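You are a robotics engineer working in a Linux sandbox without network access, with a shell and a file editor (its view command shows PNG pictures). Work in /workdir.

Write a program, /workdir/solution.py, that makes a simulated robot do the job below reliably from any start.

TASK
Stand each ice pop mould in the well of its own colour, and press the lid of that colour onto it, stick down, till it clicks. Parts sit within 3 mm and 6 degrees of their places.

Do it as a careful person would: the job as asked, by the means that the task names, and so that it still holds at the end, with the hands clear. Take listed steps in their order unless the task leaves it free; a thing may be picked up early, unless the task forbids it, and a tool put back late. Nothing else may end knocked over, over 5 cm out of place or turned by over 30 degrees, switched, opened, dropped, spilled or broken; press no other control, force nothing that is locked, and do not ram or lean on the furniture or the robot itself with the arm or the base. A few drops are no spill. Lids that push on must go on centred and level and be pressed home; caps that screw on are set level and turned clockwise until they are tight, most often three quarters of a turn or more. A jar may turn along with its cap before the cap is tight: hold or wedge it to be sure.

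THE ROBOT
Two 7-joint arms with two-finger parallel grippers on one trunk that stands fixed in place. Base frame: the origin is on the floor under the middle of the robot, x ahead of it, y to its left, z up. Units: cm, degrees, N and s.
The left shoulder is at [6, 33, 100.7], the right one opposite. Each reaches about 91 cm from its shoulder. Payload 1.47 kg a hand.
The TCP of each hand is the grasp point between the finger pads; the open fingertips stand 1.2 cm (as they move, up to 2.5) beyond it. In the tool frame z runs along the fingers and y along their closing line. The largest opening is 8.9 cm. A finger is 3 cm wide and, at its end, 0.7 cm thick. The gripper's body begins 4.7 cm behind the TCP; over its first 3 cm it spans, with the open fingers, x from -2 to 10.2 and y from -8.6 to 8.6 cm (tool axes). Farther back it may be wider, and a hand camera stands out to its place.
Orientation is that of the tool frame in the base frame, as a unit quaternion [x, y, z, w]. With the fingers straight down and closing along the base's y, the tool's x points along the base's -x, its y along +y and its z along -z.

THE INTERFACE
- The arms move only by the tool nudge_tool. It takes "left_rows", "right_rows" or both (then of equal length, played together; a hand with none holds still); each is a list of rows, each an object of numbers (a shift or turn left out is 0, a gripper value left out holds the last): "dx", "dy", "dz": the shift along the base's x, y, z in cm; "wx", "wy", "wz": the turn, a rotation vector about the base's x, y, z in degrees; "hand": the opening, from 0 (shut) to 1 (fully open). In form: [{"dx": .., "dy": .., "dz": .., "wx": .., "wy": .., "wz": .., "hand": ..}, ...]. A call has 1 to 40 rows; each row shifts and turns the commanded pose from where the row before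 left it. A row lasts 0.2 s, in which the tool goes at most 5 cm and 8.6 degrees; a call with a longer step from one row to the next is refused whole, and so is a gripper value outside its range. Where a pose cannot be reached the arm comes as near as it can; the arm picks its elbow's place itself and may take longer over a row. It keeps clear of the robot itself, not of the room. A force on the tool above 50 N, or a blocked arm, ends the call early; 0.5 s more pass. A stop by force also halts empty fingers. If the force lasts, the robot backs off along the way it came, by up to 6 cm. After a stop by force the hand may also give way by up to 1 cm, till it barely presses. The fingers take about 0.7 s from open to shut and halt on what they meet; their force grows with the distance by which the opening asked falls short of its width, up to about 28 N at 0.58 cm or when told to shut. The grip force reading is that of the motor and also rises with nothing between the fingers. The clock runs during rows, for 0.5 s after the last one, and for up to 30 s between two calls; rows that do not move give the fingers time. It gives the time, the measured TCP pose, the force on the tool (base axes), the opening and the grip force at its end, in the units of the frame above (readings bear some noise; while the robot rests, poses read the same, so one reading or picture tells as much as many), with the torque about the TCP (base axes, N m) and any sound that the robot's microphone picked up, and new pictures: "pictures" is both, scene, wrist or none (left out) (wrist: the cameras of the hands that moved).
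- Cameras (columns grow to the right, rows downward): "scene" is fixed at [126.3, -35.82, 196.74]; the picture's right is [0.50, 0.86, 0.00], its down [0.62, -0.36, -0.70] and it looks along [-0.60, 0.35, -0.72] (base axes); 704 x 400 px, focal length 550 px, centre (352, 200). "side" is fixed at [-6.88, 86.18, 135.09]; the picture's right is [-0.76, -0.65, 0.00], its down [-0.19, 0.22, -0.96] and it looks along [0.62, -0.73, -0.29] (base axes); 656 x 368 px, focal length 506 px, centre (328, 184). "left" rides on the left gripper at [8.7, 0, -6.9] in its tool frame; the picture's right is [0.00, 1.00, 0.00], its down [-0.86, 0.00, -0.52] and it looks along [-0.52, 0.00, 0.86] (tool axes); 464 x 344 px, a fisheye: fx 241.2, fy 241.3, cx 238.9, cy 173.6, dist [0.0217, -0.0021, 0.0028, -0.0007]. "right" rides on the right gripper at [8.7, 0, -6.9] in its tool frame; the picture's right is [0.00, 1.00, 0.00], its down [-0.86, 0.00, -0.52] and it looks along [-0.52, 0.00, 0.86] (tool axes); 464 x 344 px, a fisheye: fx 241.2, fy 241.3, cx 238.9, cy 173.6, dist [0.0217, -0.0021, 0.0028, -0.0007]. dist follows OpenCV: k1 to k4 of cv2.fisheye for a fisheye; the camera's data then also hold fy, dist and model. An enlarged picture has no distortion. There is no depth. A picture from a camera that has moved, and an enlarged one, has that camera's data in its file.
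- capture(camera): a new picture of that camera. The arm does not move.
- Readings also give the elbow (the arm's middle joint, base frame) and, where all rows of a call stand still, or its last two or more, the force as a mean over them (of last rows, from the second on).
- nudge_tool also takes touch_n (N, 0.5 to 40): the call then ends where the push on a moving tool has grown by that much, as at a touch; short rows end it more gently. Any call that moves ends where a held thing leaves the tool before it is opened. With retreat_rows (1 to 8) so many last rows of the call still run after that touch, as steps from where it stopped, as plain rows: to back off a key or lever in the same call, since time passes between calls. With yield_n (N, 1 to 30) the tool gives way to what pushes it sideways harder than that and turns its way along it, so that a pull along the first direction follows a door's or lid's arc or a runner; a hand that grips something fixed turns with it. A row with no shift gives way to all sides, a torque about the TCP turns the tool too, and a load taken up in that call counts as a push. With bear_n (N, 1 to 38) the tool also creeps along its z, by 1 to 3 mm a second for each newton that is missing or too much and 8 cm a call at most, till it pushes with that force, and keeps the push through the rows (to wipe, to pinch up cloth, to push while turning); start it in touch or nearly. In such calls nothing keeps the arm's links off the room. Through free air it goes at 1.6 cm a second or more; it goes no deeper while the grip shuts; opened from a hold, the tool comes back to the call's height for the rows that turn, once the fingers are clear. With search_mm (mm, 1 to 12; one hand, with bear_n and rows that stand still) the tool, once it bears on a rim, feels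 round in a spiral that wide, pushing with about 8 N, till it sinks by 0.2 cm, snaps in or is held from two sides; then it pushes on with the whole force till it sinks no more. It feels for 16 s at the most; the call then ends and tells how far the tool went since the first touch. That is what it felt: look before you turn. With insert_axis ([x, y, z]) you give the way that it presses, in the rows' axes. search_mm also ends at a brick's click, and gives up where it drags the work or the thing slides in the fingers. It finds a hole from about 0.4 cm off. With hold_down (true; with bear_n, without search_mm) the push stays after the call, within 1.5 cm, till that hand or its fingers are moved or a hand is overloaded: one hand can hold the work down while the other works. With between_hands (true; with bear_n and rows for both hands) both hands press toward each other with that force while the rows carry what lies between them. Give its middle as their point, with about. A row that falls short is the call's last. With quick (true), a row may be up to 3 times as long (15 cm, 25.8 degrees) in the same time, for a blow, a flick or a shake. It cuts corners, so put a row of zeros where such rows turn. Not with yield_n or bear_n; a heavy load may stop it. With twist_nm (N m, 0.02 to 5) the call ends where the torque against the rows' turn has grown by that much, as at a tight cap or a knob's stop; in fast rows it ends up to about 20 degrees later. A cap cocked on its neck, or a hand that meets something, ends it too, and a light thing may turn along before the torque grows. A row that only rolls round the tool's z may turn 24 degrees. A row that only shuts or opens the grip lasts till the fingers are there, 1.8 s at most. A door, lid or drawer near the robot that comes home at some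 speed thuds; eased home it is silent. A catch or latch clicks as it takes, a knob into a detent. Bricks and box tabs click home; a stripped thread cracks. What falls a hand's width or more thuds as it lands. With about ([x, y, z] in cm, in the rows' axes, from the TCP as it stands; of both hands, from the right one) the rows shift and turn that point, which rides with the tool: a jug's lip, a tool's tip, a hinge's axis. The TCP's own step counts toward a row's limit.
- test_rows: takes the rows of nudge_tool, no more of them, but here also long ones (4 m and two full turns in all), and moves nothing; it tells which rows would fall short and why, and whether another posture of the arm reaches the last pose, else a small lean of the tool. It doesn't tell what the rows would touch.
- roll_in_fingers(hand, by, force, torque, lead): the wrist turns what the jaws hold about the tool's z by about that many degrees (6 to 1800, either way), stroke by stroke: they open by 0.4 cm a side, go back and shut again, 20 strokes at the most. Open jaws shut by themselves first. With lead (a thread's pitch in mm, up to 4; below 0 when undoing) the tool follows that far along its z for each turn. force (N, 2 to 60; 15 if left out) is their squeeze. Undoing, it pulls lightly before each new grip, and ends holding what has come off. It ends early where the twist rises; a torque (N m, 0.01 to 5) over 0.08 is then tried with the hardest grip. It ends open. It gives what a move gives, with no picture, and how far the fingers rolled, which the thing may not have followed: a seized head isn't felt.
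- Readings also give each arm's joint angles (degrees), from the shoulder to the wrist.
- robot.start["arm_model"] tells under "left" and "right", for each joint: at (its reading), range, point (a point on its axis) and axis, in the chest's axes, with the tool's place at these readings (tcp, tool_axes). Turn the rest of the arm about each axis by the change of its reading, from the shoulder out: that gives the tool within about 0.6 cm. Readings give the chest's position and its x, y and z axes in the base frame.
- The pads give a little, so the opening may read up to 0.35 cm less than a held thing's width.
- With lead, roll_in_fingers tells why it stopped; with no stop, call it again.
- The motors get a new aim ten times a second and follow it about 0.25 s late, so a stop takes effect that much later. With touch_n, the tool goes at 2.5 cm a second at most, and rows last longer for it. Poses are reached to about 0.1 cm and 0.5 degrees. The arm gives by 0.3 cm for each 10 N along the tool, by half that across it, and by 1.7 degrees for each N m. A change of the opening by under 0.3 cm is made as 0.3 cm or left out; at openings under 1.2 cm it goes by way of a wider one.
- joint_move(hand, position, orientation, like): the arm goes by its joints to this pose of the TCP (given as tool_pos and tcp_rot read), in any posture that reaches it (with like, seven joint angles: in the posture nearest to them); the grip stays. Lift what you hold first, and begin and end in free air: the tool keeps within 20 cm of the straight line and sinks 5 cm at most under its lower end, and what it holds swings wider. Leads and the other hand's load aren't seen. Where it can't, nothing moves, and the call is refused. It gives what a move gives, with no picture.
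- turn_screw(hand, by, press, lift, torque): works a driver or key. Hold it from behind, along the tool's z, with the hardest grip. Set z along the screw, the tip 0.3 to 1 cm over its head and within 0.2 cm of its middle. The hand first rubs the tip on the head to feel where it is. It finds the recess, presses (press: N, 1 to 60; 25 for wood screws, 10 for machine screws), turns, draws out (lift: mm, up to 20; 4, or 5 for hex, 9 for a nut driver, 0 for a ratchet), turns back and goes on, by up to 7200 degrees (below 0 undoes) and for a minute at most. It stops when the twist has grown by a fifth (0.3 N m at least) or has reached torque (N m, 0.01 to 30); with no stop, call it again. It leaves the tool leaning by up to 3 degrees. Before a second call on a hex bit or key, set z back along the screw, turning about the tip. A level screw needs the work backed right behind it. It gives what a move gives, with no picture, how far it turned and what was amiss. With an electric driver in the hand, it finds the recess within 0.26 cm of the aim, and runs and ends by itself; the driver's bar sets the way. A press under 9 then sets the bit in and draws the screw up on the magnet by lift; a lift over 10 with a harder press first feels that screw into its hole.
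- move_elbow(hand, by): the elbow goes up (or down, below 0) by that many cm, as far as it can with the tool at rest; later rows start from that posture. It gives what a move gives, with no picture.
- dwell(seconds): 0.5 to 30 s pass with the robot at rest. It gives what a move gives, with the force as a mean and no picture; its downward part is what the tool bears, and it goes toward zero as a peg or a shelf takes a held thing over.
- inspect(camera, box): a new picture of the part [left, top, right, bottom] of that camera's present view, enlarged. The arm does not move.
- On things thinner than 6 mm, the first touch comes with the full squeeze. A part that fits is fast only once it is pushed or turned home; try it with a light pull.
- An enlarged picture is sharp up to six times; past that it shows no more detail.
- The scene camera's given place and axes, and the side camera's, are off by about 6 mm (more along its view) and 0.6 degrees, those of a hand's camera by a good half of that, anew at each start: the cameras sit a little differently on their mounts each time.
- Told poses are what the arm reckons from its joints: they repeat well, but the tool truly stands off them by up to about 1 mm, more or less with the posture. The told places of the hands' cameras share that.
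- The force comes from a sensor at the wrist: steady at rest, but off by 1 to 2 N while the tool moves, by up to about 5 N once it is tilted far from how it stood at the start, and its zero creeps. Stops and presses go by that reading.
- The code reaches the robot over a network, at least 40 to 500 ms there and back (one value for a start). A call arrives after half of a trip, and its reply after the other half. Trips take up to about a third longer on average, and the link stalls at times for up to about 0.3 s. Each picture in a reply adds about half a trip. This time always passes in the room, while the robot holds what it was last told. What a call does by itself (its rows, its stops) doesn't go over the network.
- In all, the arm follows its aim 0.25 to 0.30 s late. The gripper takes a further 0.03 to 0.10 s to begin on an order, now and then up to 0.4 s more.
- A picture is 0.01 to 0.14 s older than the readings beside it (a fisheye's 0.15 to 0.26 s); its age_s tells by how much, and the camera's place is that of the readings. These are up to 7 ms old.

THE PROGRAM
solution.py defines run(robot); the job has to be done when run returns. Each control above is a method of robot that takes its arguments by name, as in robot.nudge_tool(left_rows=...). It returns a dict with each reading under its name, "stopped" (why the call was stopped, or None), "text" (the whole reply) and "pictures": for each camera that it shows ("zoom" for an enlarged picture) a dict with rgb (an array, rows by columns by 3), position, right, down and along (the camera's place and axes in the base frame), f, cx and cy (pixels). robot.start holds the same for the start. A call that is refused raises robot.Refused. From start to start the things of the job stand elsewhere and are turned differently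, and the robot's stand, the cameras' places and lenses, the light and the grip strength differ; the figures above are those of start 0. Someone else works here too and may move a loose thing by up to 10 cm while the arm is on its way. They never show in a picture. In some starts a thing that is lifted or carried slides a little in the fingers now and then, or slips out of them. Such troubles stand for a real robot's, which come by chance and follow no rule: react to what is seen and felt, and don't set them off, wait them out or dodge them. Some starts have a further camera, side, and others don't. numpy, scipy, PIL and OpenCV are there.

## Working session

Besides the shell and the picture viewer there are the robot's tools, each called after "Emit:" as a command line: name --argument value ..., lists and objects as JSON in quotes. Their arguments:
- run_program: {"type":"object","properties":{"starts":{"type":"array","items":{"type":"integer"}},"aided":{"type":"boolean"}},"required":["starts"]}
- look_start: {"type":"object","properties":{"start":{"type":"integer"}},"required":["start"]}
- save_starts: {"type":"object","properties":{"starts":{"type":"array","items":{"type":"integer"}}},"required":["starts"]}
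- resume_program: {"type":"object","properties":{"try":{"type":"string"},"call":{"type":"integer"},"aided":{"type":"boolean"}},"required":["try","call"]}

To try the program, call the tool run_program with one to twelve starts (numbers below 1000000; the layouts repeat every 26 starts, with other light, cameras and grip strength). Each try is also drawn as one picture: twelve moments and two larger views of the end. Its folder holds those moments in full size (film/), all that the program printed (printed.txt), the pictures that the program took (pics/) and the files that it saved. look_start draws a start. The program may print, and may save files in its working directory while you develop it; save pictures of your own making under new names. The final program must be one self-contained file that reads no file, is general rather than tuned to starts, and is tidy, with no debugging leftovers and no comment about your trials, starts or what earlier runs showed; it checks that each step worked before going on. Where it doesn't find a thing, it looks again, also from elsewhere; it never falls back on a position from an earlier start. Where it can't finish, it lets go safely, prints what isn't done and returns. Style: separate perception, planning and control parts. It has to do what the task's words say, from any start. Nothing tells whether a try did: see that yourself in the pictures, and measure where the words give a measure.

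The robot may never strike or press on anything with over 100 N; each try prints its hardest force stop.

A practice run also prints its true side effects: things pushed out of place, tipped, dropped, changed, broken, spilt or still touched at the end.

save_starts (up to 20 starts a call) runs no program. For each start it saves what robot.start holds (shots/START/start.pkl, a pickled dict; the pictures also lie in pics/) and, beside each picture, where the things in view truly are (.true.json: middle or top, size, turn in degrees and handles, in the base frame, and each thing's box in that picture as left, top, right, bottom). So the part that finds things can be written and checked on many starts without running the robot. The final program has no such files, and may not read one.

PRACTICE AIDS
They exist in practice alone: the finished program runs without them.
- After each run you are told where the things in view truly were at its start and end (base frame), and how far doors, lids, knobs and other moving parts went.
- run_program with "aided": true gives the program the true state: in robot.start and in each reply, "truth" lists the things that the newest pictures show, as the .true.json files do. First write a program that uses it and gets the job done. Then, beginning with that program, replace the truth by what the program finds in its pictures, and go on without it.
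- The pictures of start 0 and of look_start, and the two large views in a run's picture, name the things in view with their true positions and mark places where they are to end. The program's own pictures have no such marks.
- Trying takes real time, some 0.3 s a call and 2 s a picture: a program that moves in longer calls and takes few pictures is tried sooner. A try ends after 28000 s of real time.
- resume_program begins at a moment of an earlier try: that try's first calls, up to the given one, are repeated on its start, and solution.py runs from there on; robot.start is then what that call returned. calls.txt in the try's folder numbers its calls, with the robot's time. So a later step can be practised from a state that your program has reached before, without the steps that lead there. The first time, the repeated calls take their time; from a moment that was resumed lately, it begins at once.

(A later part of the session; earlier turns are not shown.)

Emit:
run_program --starts '[2,3,4,6,7,8]'

```text
start 2: the program ran to its end; ended at 494 s after 284 calls; force stops 0; side effects: pops lid pink is still touched; picture: runs/017_start2/film.png
truly, at the start (base frame, cm): 
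truly, at the end (base frame, cm): 
axis [0. 0. 1.] yaw 23
       ('mould', 'green') [64.   31.5  89.89] axis [0. 0. 1.] yaw 144
       ('lid', 'yellow') [54.82 -9.73 89.95] axis [0. 0. 1.] yaw 16
       ('mould', 'yellow') [56.54 22.95 89.95] axis [0. 0. 1.] yaw 86
       ('lid', 'blue') [ 62.5  -20.    89.95] axis [0. 0. 1.] yaw 162
       ('lid', 'red') [ 64.98 -10.19  89.95] axis [0. 0. 1.] yaw 153
 458.1 c267 parts: missing [] seated [] cpu 2.6
       ('lid', 'green') [ 71.75 -18.05  90.01] axis [0. 0. 1.] yaw -170
       ('mould', 'pink') [73.67 40.11 89.89] axis [0. 0. 1.] yaw 23
       ('mould', 'green') [64.   31.5  89.89] axis [0. 0. 1.] yaw 144
       ('lid', 'yellow') [54.82 -9.73 89.95] axis [0. 0. 1.] yaw 16
       ('mould', 'yellow') [56.54 22.95 89.95] axis [0. 0. 1.] yaw 86
       ('lid', 'blue') [ 62.5  -20.    89.95] axis [0. 0. 1.] yaw 162
       ('mould', 'blue') [56.07 29.58 89.92] axis [0. 0. 1.] yaw 144
       ('mould', 'red') [50.93 37.42 89.92] axis [0. 0. 1.] yaw 102
       ('lid', 'red') [ 64.93 -10.16  89.92] axis [0. 0. 1.] yaw 156
Setback: there is no free spot on the table.
 475.0 c275 parts: missing [('mould', 'blue'), ('mould', 'red')] seated [] cpu 3.1
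       ('lid', 'green') [ 71.75 -18.05  90.01] axis [0. 0. 1.] yaw -170
       ('mould', 'pink') [73.67 40.11 89.89] axis [0. 0. 1.] yaw 23
       ('mould', 'green') [64.   31.5  89.89] axis [0. 0. 1.] yaw 144
       ('mould', 'yellow') [56.54 22.95 89.95] axis [0. 0. 1.] yaw 86
       ('lid', 'blue') [ 62.53 -19.98  89.94] axis [0. 0. 1.] yaw 152
       ('lid', 'yellow') [54.84 -9.79 89.94] axis [0. 0. 1.] yaw -161
       ('lid', 'red') [ 65.15 -10.4   89.94] axis [0. 0. 1.] yaw 156
 493.5 c283 parts: missing [] seated [] cpu 3.7
       ('lid', 'green') [ 71.75 -18.05  90.01] axis [0. 0. 1.] yaw -170
       ('mould', 'pink') [73.67 40.11 89.89] axis [0. 0. 1.] yaw 23
       ('mould', 'green') [64.   31.5  89.89] axis [0. 0. 1.] yaw 144
       ('mould', 'yellow') [56.54 22.95 89.95] axis [0. 0. 1.] yaw 86
       ('lid', 'yellow') [54.84 -9.79 89.94] axis [0. 0. 1.] yaw -161
       ('mould', 'blue') [55.88 29.74 89.95] axis [0. 0. 1.] yaw 144
       ('mould', 'red') [50.98 37.55 89.95] axis [0. 0. 1.] yaw 84
       ('lid', 'blue') [ 62.62 -20.03  89.95] axis [0. 0. 1.] yaw 164
       ('lid', 'red') [ 65.15 -10.4   89.95] axis [0. 0. 1.] yaw 156
Setback: there is no free spot on the table.
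Not done: pink mould, blue mould, green mould, yellow mould, red mould, pink lid, blue lid, green lid, yellow lid, red lid

start 3: the program ran to its end; ended at 176 s after 116 calls; force stops 0; side effects: pops lid pink is still touched; picture: runs/017_start3/film.png
truly, at the start (base frame, cm): 
truly, at the end (base frame, cm): 
 -0.21]
 135.8 c83      set_on off [-0.02  0.06  0.46 -0.16 -0.06 -0.21] F [-0.9  1.2  8.9] open 2.12
PROBE [0.45 0.  ] at [ 0.43 -0.05 -0.46] F [-1.25 -1.02 -9.  ] T [  2.83 -18.22   2.09] contact [-2.02 -0.31]
 139.5 c86      set_on off [ 0.01  0.11  0.46 -0.16 -0.06  0.25] F [-1.3  1.3 10.2] open 2.12
PROBE [0.32 0.32] at [ 0.32  0.22 -0.46] F [ -1.64  -1.07 -10.3 ] T [  7.02 -22.49   1.11] contact [-2.18 -0.68]
 143.1 c89      set_on off [-0.03  0.07  0.43  0.28 -0.33 -0.21] F [-1.7  1.6 10.4] open 2.12
PROBE [0.   0.45] at [-0.02  0.37 -0.43] F [ -2.06  -1.37 -10.5 ] T [  7.82 -20.39   1.4 ] contact [-1.94 -0.74]
 146.8 c92      set_on off [-0.02  0.07  0.44 -0.29 -0.28  0.25] F [-0.2  1.   8.3] open 2.12
PROBE [-0.32  0.32] at [-0.33  0.27 -0.44] F [-0.48 -0.92 -8.4 ] T [10.43 -7.84  1.14] contact [-0.93 -1.24]
 150.4 c95      set_on off [ 0.02 -0.02  0.46 -0.11 -0.87 -0.21] F [0.  0.3 8.2] open 2.12
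PROBE [-0.45  0.  ] at [-0.37  0.01 -0.46] F [-0.1 -0.3 -8.3] T [ 1.2 13.8 -0. ] contact [ 1.66 -0.14]
 154.0 c98      set_on off [-0.01 -0.07  0.46 -0.63 -0.26 -0.21] F [0.1 0.1 8.2] open 2.12
PROBE [-0.32 -0.32] at [-0.29 -0.21 -0.46] F [-0.05 -0.03 -8.3 ] T [-3.19 -0.72 -0.03] contact [-0.09  0.38]
 157.6 c101      set_on off [-0.08 -0.05  0.46 -0.06 -0.3   0.25] F [-0.3  0.7 10. ] open 2.12
PROBE [-0.   -0.45] at [-0.05 -0.39 -0.46] F [ -0.53  -0.65 -10.1 ] T [ -5.77 -14.21   3.05] contact [-1.41  0.57]
 161.2 c104      set_on off [-0.03  0.05  0.46 -0.17 -0.18  0.25] F [-1.3  1.6 10.6] open 2.12
PROBE [ 0.32 -0.32] at [ 0.29 -0.35 -0.46] F [ -1.67  -1.36 -10.71] T [  0.37 -25.61   3.12] contact [-2.39 -0.03]
 164.8 c107      set_on off [-0.03  0.01  0.46 -0.02  0.27 -0.32] F [-1.4  0.5  9.4] open 2.12
PROBE [0.3 0. ] at [ 0.25 -0.   -0.46] F [-1.68 -0.26 -9.49] T [  3.59 -16.34   1.05] contact [-1.72 -0.38]
 168.4 c110      set_on off [-0.01 -0.02  0.44  0.09  0.15  0.25] F [-0.5  0.7  8.8] open 2.12
PROBE [0.21 0.21] at [ 0.19  0.22 -0.44] F [-0.81 -0.63 -8.9 ] T [ 5.13 -8.75 -0.93] contact [-0.98 -0.58]
 172.0 c113      set_on off [-0.03 -0.    0.44 -0.06 -0.3  -0.21] F [-1.3  1.3  9.1] open 2.12
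PROBE [0.  0.3] at [-0.01  0.31 -0.44] F [-1.62 -1.07 -9.21] T [ 10.85 -16.17   1.22] contact [-1.76 -1.18]
 175.6 c116   ! nudge_tool ['heard: snap'] None
 175.6 c116      set_on off [-0.02  0.11 -0.22  0.07 -0.08 -0.21] F [0.4 0.6 2.5] open 2.12
PROBE [-0.21  0.21] at [-0.25  0.11  0.22] F [ 0.11 -0.64 -2.6 ] T [-1.48 -1.67  0.04] contact [-0.64  0.57]

start 4: the program ran to its end; ended at 259 s after 157 calls; force stops 0; side effects: pops lid pink is still touched; picture: runs/017_start4/film.png
truly, at the start (base frame, cm): 
truly, at the end (base frame, cm): 
t_on off [-0.02 -0.06  0.51 -0.2  -0.17  0.08] F [-0.2 -0.2  9.6] open 2.11
PROBE [-0.32 -0.32] at [-0.3  -0.24 -0.51] F [-0.08  0.05 -9.4 ] T [-4.82 -8.05 -0.04] contact [-0.86  0.51]
 220.4 c127      set_on off [-0.01 -0.07  0.51 -0.66 -0.11  0.08] F [-0.9  0.  10.4] open 2.11
PROBE [-0.   -0.45] at [ 0.03 -0.34 -0.51] F [ -0.79   0.14 -10.2 ] T [ -8.02 -21.08   0.68] contact [-2.07  0.79]
 224.1 c130      set_on off [ 0.03 -0.    0.5  -0.19 -0.06 -0.37] F [-0.9  0.9 10. ] open 2.11
PROBE [ 0.32 -0.32] at [ 0.35 -0.31 -0.5 ] F [-1.09 -0.79 -9.8 ] T [ -3.45 -20.3   -0.07] contact [-2.07  0.35]
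 227.9 c133      set_on off [-0.    0.08  0.49 -0.17  0.06  0.08] F [-1.2  1.  10.3] open 2.11
PROBE [0.3 0. ] at [ 0.28 -0.06 -0.49] F [ -1.41  -0.81 -10.1 ] T [  2.5  -31.24   0.85] contact [-3.09 -0.25]
 231.6 c136      set_on off [-0.03  0.03  0.5   0.04 -0.09  0.21] F [-1.1  1.5 10.2] open 2.11
PROBE [0.21 0.21] at [ 0.18  0.19 -0.5 ] F [ -1.44  -1.36 -10.  ] T [ 10.32 -22.52  -0.97] contact [-2.25 -1.03]
 235.4 c139      set_on off [ 0.05  0.04  0.49  0.27 -0.12  0.21] F [-1.9  1.7 10.4] open 2.11
PROBE [0.  0.3] at [ 0.04  0.23 -0.49] F [ -2.27  -1.37 -10.19] T [16.83 -7.82 -0.97] contact [-0.77 -1.65]
 239.3 c142      set_on off [-0.05 -0.04  0.49  0.02 -0.2   0.08] F [-0.7  0.8 10.4] open 2.11
PROBE [-0.21  0.21] at [-0.24  0.26 -0.49] F [ -0.84  -0.8  -10.2 ] T [ 5.07 -7.01 -0.97] contact [-0.69 -0.5 ]
 243.0 c145      set_on off [ 0.01  0.02  0.48 -0.38 -0.61 -0.37] F [-0.3  0.   8.5] open 2.11
PROBE [-0.3  0. ] at [-0.25 -0.01 -0.48] F [-0.16 -0.1  -8.3 ] T [ 2.27 -2.66 -0.99] contact [-0.32 -0.27]
 246.8 c148      set_on off [ 0.06 -0.06  0.51 -0.54 -0.12  0.08] F [-0.2  0.1  9.5] open 2.11
PROBE [-0.21 -0.21] at [-0.12 -0.14 -0.51] F [-0.15 -0.18 -9.3 ] T [-6.48 -3.36  0.96] contact [-0.36  0.7 ]
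 250.7 c151      set_on off [-0.02 -0.1   0.51 -0.3  -0.04  0.08] F [-0.7  0.1 10.3] open 2.11
PROBE [-0.  -0.3] at [ 0.02 -0.18 -0.51] F [ -0.66  -0.07 -10.1 ] T [-11.46 -27.04   0.83] contact [-2.68  1.13]
 254.5 c154      set_on off [-0.02  0.01  0.51 -0.33 -0.27 -0.48] F [-1.   1.1 10.7] open 2.11
PROBE [ 0.21 -0.21] at [ 0.21 -0.2  -0.51] F [ -1.2   -0.93 -10.51] T [  3.88 -31.76   0.88] contact [-3.02 -0.37]
 258.5 c157   ! nudge_tool ['heard: snap'] None
 258.5 c157      set_on off [-0.08  0.05 -0.16 -0.04  0.15  0.08] F [ 0.7 -0.6  2.6] open 2.11
PROBE [0.17 0.  ] at [ 0.07 -0.02  0.16] F [ 0.87  0.16 -2.4 ] T [-5.23 -5.79  0.05] contact [-2.41  2.17]

start 6: the program ran to its end; ended at 215 s after 153 calls; force stops 0; side effects: pops lid pink is still touched; picture: runs/017_start6/film.png
truly, at the start (base frame, cm): 
truly, at the end (base frame, cm): ice pop stand middle [52.8, 3.4, 92.1], turned 117.0 degrees; ice pop mould middle [65.0, 24.5, 94.2], turned 130.0 degrees; ice pop mould middle [47.1, 24.4, 94.2], turned -48.0 degrees; ice pop mould middle [67.2, 15.0, 94.2], turned -9.0 degrees; ice pop mould middle [68.8, 5.7, 94.2], turned 136.0 degrees; ice pop mould middle [48.8, 11.3, 95.2], turned -63.0 degrees; ice pop lid middle [64.0, -18.3, 94.9], turned -92.0 degrees; ice pop lid middle [56.0, -22.5, 94.9], turned -123.0 degrees; ice pop lid middle [66.1, -27.2, 94.9], turned -57.0 degrees; ice pop lid middle [54.2, -31.1, 94.9], turned -107.0 degrees; ice pop lid middle [48.7, 11.2, 99.2], turned 116.0 degrees; juice glass middle [78.0, 10.0, 94.5], turned 90.0 degrees; orange half middle [76.0, -6.0, 91.8], turned 90.0 degrees; small guava jam jar middle [49.5, 38.2, 76.6], turned -101.0 degrees; small orange jam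 jar middle [41.7, 38.2, 76.6], turned -90.0 degrees; small lime jam jar middle [57.3, 38.2, 76.6], turned -79.0 degrees
.05] contact [1.87 1.56]
 175.6 c119      set_on off [ 0.12 -0.02  0.61 -0.26 -0.18  0.3 ] F [-1.7  1.2 13.1] open 2.12
PROBE [-0.21 -0.21] at [-0.31 -0.3  -0.61] F [  1.12   1.51 -13.1 ] T [-14.39   5.89  -0.9 ] contact [0.45 1.1 ]
 179.2 c122      set_on off [ 0.05 -0.07  0.63 -0.15 -0.15 -0.29] F [-2.1  0.7 11.3] open 2.12
PROBE [-0.  -0.3] at [-0.02 -0.39 -0.63] F [  1.72   1.25 -11.3 ] T [-12.92   6.14  -1.91] contact [0.54 1.14]
 182.9 c125      set_on off [ 0.08 -0.03  0.6   0.21 -0.18  0.3 ] F [-1.7  0.9 12.4] open 2.12
PROBE [ 0.21 -0.21] at [ 0.14 -0.26 -0.6 ] F [  1.21   1.33 -12.4 ] T [-11.88   6.01  -1.79] contact [0.49 0.96]
 186.3 c128      set_on off [ 0.12  0.01  0.61  0.04 -0.46 -0.29] F [-1.8  0.7 12.7] open 2.12
PROBE [0.17 0.  ] at [ 0.03 -0.04 -0.61] F [  1.36   1.13 -12.71] T [-15.42 -18.03  -1.9 ] contact [-1.42  1.21]
 189.8 c131      set_on off [ 0.11 -0.07  0.6   0.17 -1.02  0.32] F [-0.3  0.7 10.7] open 2.12
PROBE [0.12 0.12] at [-0.02 -0.   -0.6 ] F [ -0.08   0.43 -10.7 ] T [-10.5  -18.58  -1.81] contact [-1.74  0.98]
 193.3 c134      set_on off [ 0.02  0.06  0.05 -0.23 -0.29 -0.29] F [0.5 0.  4.4] open 2.12
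PROBE [0.   0.17] at [-0.05  0.19 -0.05] F [-0.3  -0.57 -4.4 ] T [ 3.15 -2.86 -0.05] contact [-0.65 -0.72]
 196.9 c137      set_on off [ 0.03 -0.03  0.04 -0.26 -0.18  0.19] F [-0.3 -0.3  4.3] open 2.12
PROBE [-0.12  0.12] at [-0.13  0.06 -0.04] F [ 0.57 -0.48 -4.3 ] T [ 1.27 -5.88  0.94] contact [-1.37 -0.29]
 200.4 c140      set_on off [ 0.11 -0.08  0.6  -0.12 -0.26 -0.29] F [-1.1  1.  11.8] open 2.12
PROBE [-0.17  0.  ] at [-0.25 -0.13 -0.6 ] F [  0.66   1.07 -11.8 ] T [-16.25   8.57  -0.83] contact [0.73 1.38]
 203.9 c143      set_on off [ 0.13 -0.05  0.64 -0.26 -0.18  0.19] F [-1.8  0.3 11.5] open 2.12
PROBE [-0.12 -0.12] at [-0.22 -0.23 -0.64] F [  1.62   0.75 -11.5 ] T [-11.66   9.02  -0.95] contact [0.78 1.01]
 207.4 c146      set_on off [ 0.04 -0.09  0.6  -0.15 -0.15 -0.29] F [-2.1  0.8 11.7] open 2.12
PROBE [-0.   -0.17] at [ 0.   -0.27 -0.6 ] F [  1.67   1.34 -11.7 ] T [-14.37   9.91  -1.88] contact [0.85 1.23]
 210.9 c149      set_on off [ 0.04 -0.06  0.62 -0.21 -0.4   0.19] F [-1.   0.8 11.9] open 2.12
PROBE [ 0.12 -0.12] at [ 0.1  -0.21 -0.62] F [  0.63   0.83 -11.9 ] T [-13.64   1.35  -1.88] contact [0.11 1.15]
 214.4 c152      set_on off [ 0.09  0.05  0.59  0.34 -0.74 -0.04] F [-0.4  1.6 11.6] open 2.12
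PROBE [0 0] at [-0.16  0.01 -0.59] F [ -0.36   1.34 -11.59] T [ -9.7  -24.14  -1.91] contact [-2.08  0.84]

start 7: the program ran to its end; ended at 236 s after 167 calls; force stops 0; side effects: pops lid pink is still touched; picture: runs/017_start7/film.png
truly, at the start (base frame, cm): 
truly, at the end (base frame, cm): 
-0.03 -0.41] F [ 0.87  1.13 -7.6 ] T [-3.77 17.8   1.99] contact [2.34 0.5 ]
 198.6 c133      set_on off [ 0.03  0.1   0.43  0.1  -0.08 -0.25] F [-1.1  0.6  7.4] open 2.16
PROBE [-0.21 -0.21] at [-0.23 -0.1  -0.43] F [ 0.68  0.77 -7.3 ] T [-9.22  9.31  0.04] contact [1.28 1.26]
 202.0 c136      set_on off [ 0.01  0.06  0.44  0.04 -0.18 -0.02] F [-1.5  1.6  9. ] open 2.16
PROBE [-0.  -0.3] at [-0.01 -0.24 -0.44] F [ 1.26  1.66 -8.9 ] T [-12.54  16.54   1.1 ] contact [1.86 1.41]
 205.3 c139      set_on off [ 0.08  0.12  0.43 -0.14 -0.53  0.06] F [-0.5  0.9  6.3] open 2.16
PROBE [ 0.21 -0.21] at [ 0.12 -0.08 -0.43] F [ 0.1   1.17 -6.2 ] T [-8.29 -1.43  3.16] contact [-0.23  1.34]
 208.6 c142      set_on off [ 0.08  0.02  0.42 -0.5  -0.49  0.09] F [-0.2 -0.3  6.8] open 2.16
PROBE [0.17 0.  ] at [ 0.05  0.01 -0.42] F [-0.45  0.02 -6.7 ] T [ -0.61 -11.96   0.13] contact [-1.79  0.09]
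 212.0 c145      set_on off [ 0.02  0.01  0.45 -0.49 -0.38  0.09] F [ 0.  -0.4  6.2] open 2.16
PROBE [0.12 0.12] at [ 0.07  0.11 -0.45] F [-0.65 -0.03 -6.1 ] T [1.06 2.79 0.97] contact [ 0.46 -0.17]
 215.3 c148      set_on off [ 0.03 -0.07  0.43 -0.57 -0.12  0.06] F [-0.6 -1.   7.1] open 2.16
PROBE [0.   0.17] at [-0.06  0.07 -0.43] F [-0.17 -0.77 -6.99] T [10.61 12.37 -0.21] contact [ 1.77 -1.52]
 218.7 c151      set_on off [-0.01  0.06  0.44 -0.21 -0.15  0.03] F [-1.  -0.2  8. ] open 2.16
PROBE [-0.12  0.12] at [-0.11  0.17 -0.44] F [ 0.39 -0.03 -7.9 ] T [ 6.81 15.58  0.9 ] contact [ 1.97 -0.86]
 222.0 c154      set_on off [ 0.02  0.    0.4  -0.2  -0.04  0.03] F [-1.7  1.   7.6] open 2.16
PROBE [-0.17  0.  ] at [-0.19 -0.01 -0.4 ] F [ 1.34  1.   -7.51] T [-3.43 19.72  1.93] contact [2.63 0.46]
 225.3 c157      set_on off [-0.03  0.11 -0.13 -0.32  0.11  0.12] F [-0.6  0.1  3.7] open 2.16
PROBE [-0.12 -0.12] at [-0.07 -0.04  0.13] F [ 0.09  0.36 -3.6 ] T [-3.02  1.76  0.99] contact [0.49 0.84]
 228.7 c160      set_on off [ 0.05  0.1  -0.12  0.01 -0.18  0.09] F [ 0.  -0.3  2.8] open 2.16
PROBE [-0.   -0.17] at [-0.04 -0.05  0.12] F [-0.59  0.12 -2.7 ] T [-1.51  7.15 -0.02] contact [2.65 0.56]
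 232.0 c163      set_on off [ 0.06  0.05  0.43 -0.16 -0.75  0.07] F [-0.2  0.2  7.1] open 2.16
PROBE [ 0.12 -0.12] at [ 0.02 -0.06 -0.43] F [-0.37  0.55 -7.  ] T [-8.83 -3.93  0.16] contact [-0.56  1.26]
 235.3 c166      set_on off [ 0.04  0.03 -0.12 -0.12 -0.05  0.17] F [-0.5 -0.6  2.3] open 2.16
PROBE [0 0] at [-0.04  0.03  0.12] F [-0.16 -0.28 -2.2 ] T [-6.6   3.93 -2.03] contact [1.79 3.  ]

start 8: the program ran to its end; ended at 215 s after 153 calls; force stops 0; side effects: pops lid pink is still touched; picture: runs/017_start8/film.png
truly, at the start (base frame, cm): 
truly, at the end (base frame, cm): 
-0.39] F [ 0.99  0.5  -6.5 ] T [8.49 5.97 0.99] contact [ 0.92 -1.31]
 173.2 c119      set_on off [-0.03  0.12  0.41 -0.13 -0.48 -0.21] F [-0.8  0.6  8.3] open 2.16
PROBE [-0.21 -0.21] at [-0.15 -0.12 -0.41] F [ 0.98  0.73 -8.71] T [ 2.64 15.08  0.04] contact [ 1.73 -0.3 ]
 176.8 c122      set_on off [-0.01  0.02  0.39  0.09 -0.42  0.17] F [-0.3  0.   7.8] open 2.16
PROBE [-0.  -0.3] at [-0.   -0.27 -0.39] F [ 0.24  0.58 -8.2 ] T [-4.19 10.23  0.09] contact [1.25 0.51]
 180.4 c125      set_on off [-0.03  0.01 -0.15  0.05 -0.17  0.14] F [ 0.2 -0.3  2.5] open 2.16
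PROBE [ 0.21 -0.21] at [ 0.23 -0.21  0.15] F [-0.3   0.61 -2.9 ] T [ 4.45 -2.79  0.99] contact [-0.96 -1.54]
 183.9 c128      set_on off [-0.04 -0.12  0.38 -0.31 -0.16  0.11] F [-1.2 -0.3  6.7] open 2.16
PROBE [0.17 0.  ] at [ 0.1  -0.13 -0.38] F [ 0.77 -0.27 -7.1 ] T [17.66  4.91  0.85] contact [ 0.69 -2.49]
 187.6 c131      set_on off [-0.04 -0.09  0.39 -0.16 -0.09  0.12] F [-0.7 -0.8  6.6] open 2.16
PROBE [0.12 0.12] at [ 0.09  0.02 -0.39] F [ 0.09 -0.35 -7.  ] T [10.97 -3.76  0.96] contact [-0.54 -1.57]
 191.3 c134      set_on off [ 0.02 -0.05  0.39 -0.02 -0.02  0.13] F [-1.8  0.   7.9] open 2.16
PROBE [0.   0.17] at [-0.05  0.14 -0.39] F [ 1.47 -0.38 -8.3 ] T [13.08 11.46  0.96] contact [ 1.38 -1.58]
 194.8 c137      set_on off [-0.05  0.01  0.39 -0.27 -0.42  0.13] F [-0.3 -0.3  6.4] open 2.16
PROBE [-0.12  0.12] at [-0.11  0.1  -0.39] F [ 0.04  0.3  -6.8 ] T [10.42  5.29  0.92] contact [ 0.78 -1.53]
 198.4 c140      set_on off [-0.06  0.05  0.39 -0.05 -0.13  0.13] F [-1.9  0.2  8.1] open 2.16
PROBE [-0.17  0.  ] at [-0.11  0.   -0.39] F [ 1.65 -0.28 -8.5 ] T [ 2.35 14.22 -0.03] contact [ 1.67 -0.28]
 201.9 c143      set_on off [-0.1   0.07  0.35  0.03 -0.06 -0.34] F [-1.6  0.7  7.2] open 2.16
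PROBE [-0.12 -0.12] at [ 0.   -0.12 -0.35] F [ 1.74  0.29 -7.6 ] T [ 9.47 11.54  0.98] contact [ 1.52 -1.25]
 205.4 c146      set_on off [ 0.01 -0.   -0.18  0.28  0.13  0.18] F [-0.4 -0.2  2.1] open 2.16
PROBE [-0.   -0.17] at [ 0.01 -0.16  0.18] F [ 0.25  0.32 -2.5 ] T [  4.18 -12.11  -0.02] contact [-4.85 -1.67]
 209.0 c149      set_on off [-0.02 -0.04 -0.16 -0.05 -0.13  0.13] F [ 0.2 -0.6  1.2] open 2.16
PROBE [ 0.12 -0.12] at [ 0.11 -0.16  0.16] F [-0.48  0.37 -1.6 ] T [4.12 3.77 0.  ] contact [ 2.36 -2.58]
 213.4 c152      set_on off [-0.05 -0.03  0.39 -0.2  -0.2   0.12] F [-0.9  0.   7. ] open 2.16
PROBE [0 0] at [ 0.   -0.06 -0.39] F [ 0.72  0.17 -7.4 ] T [18.18 14.94 -0.12] contact [ 2.02 -2.46]
```

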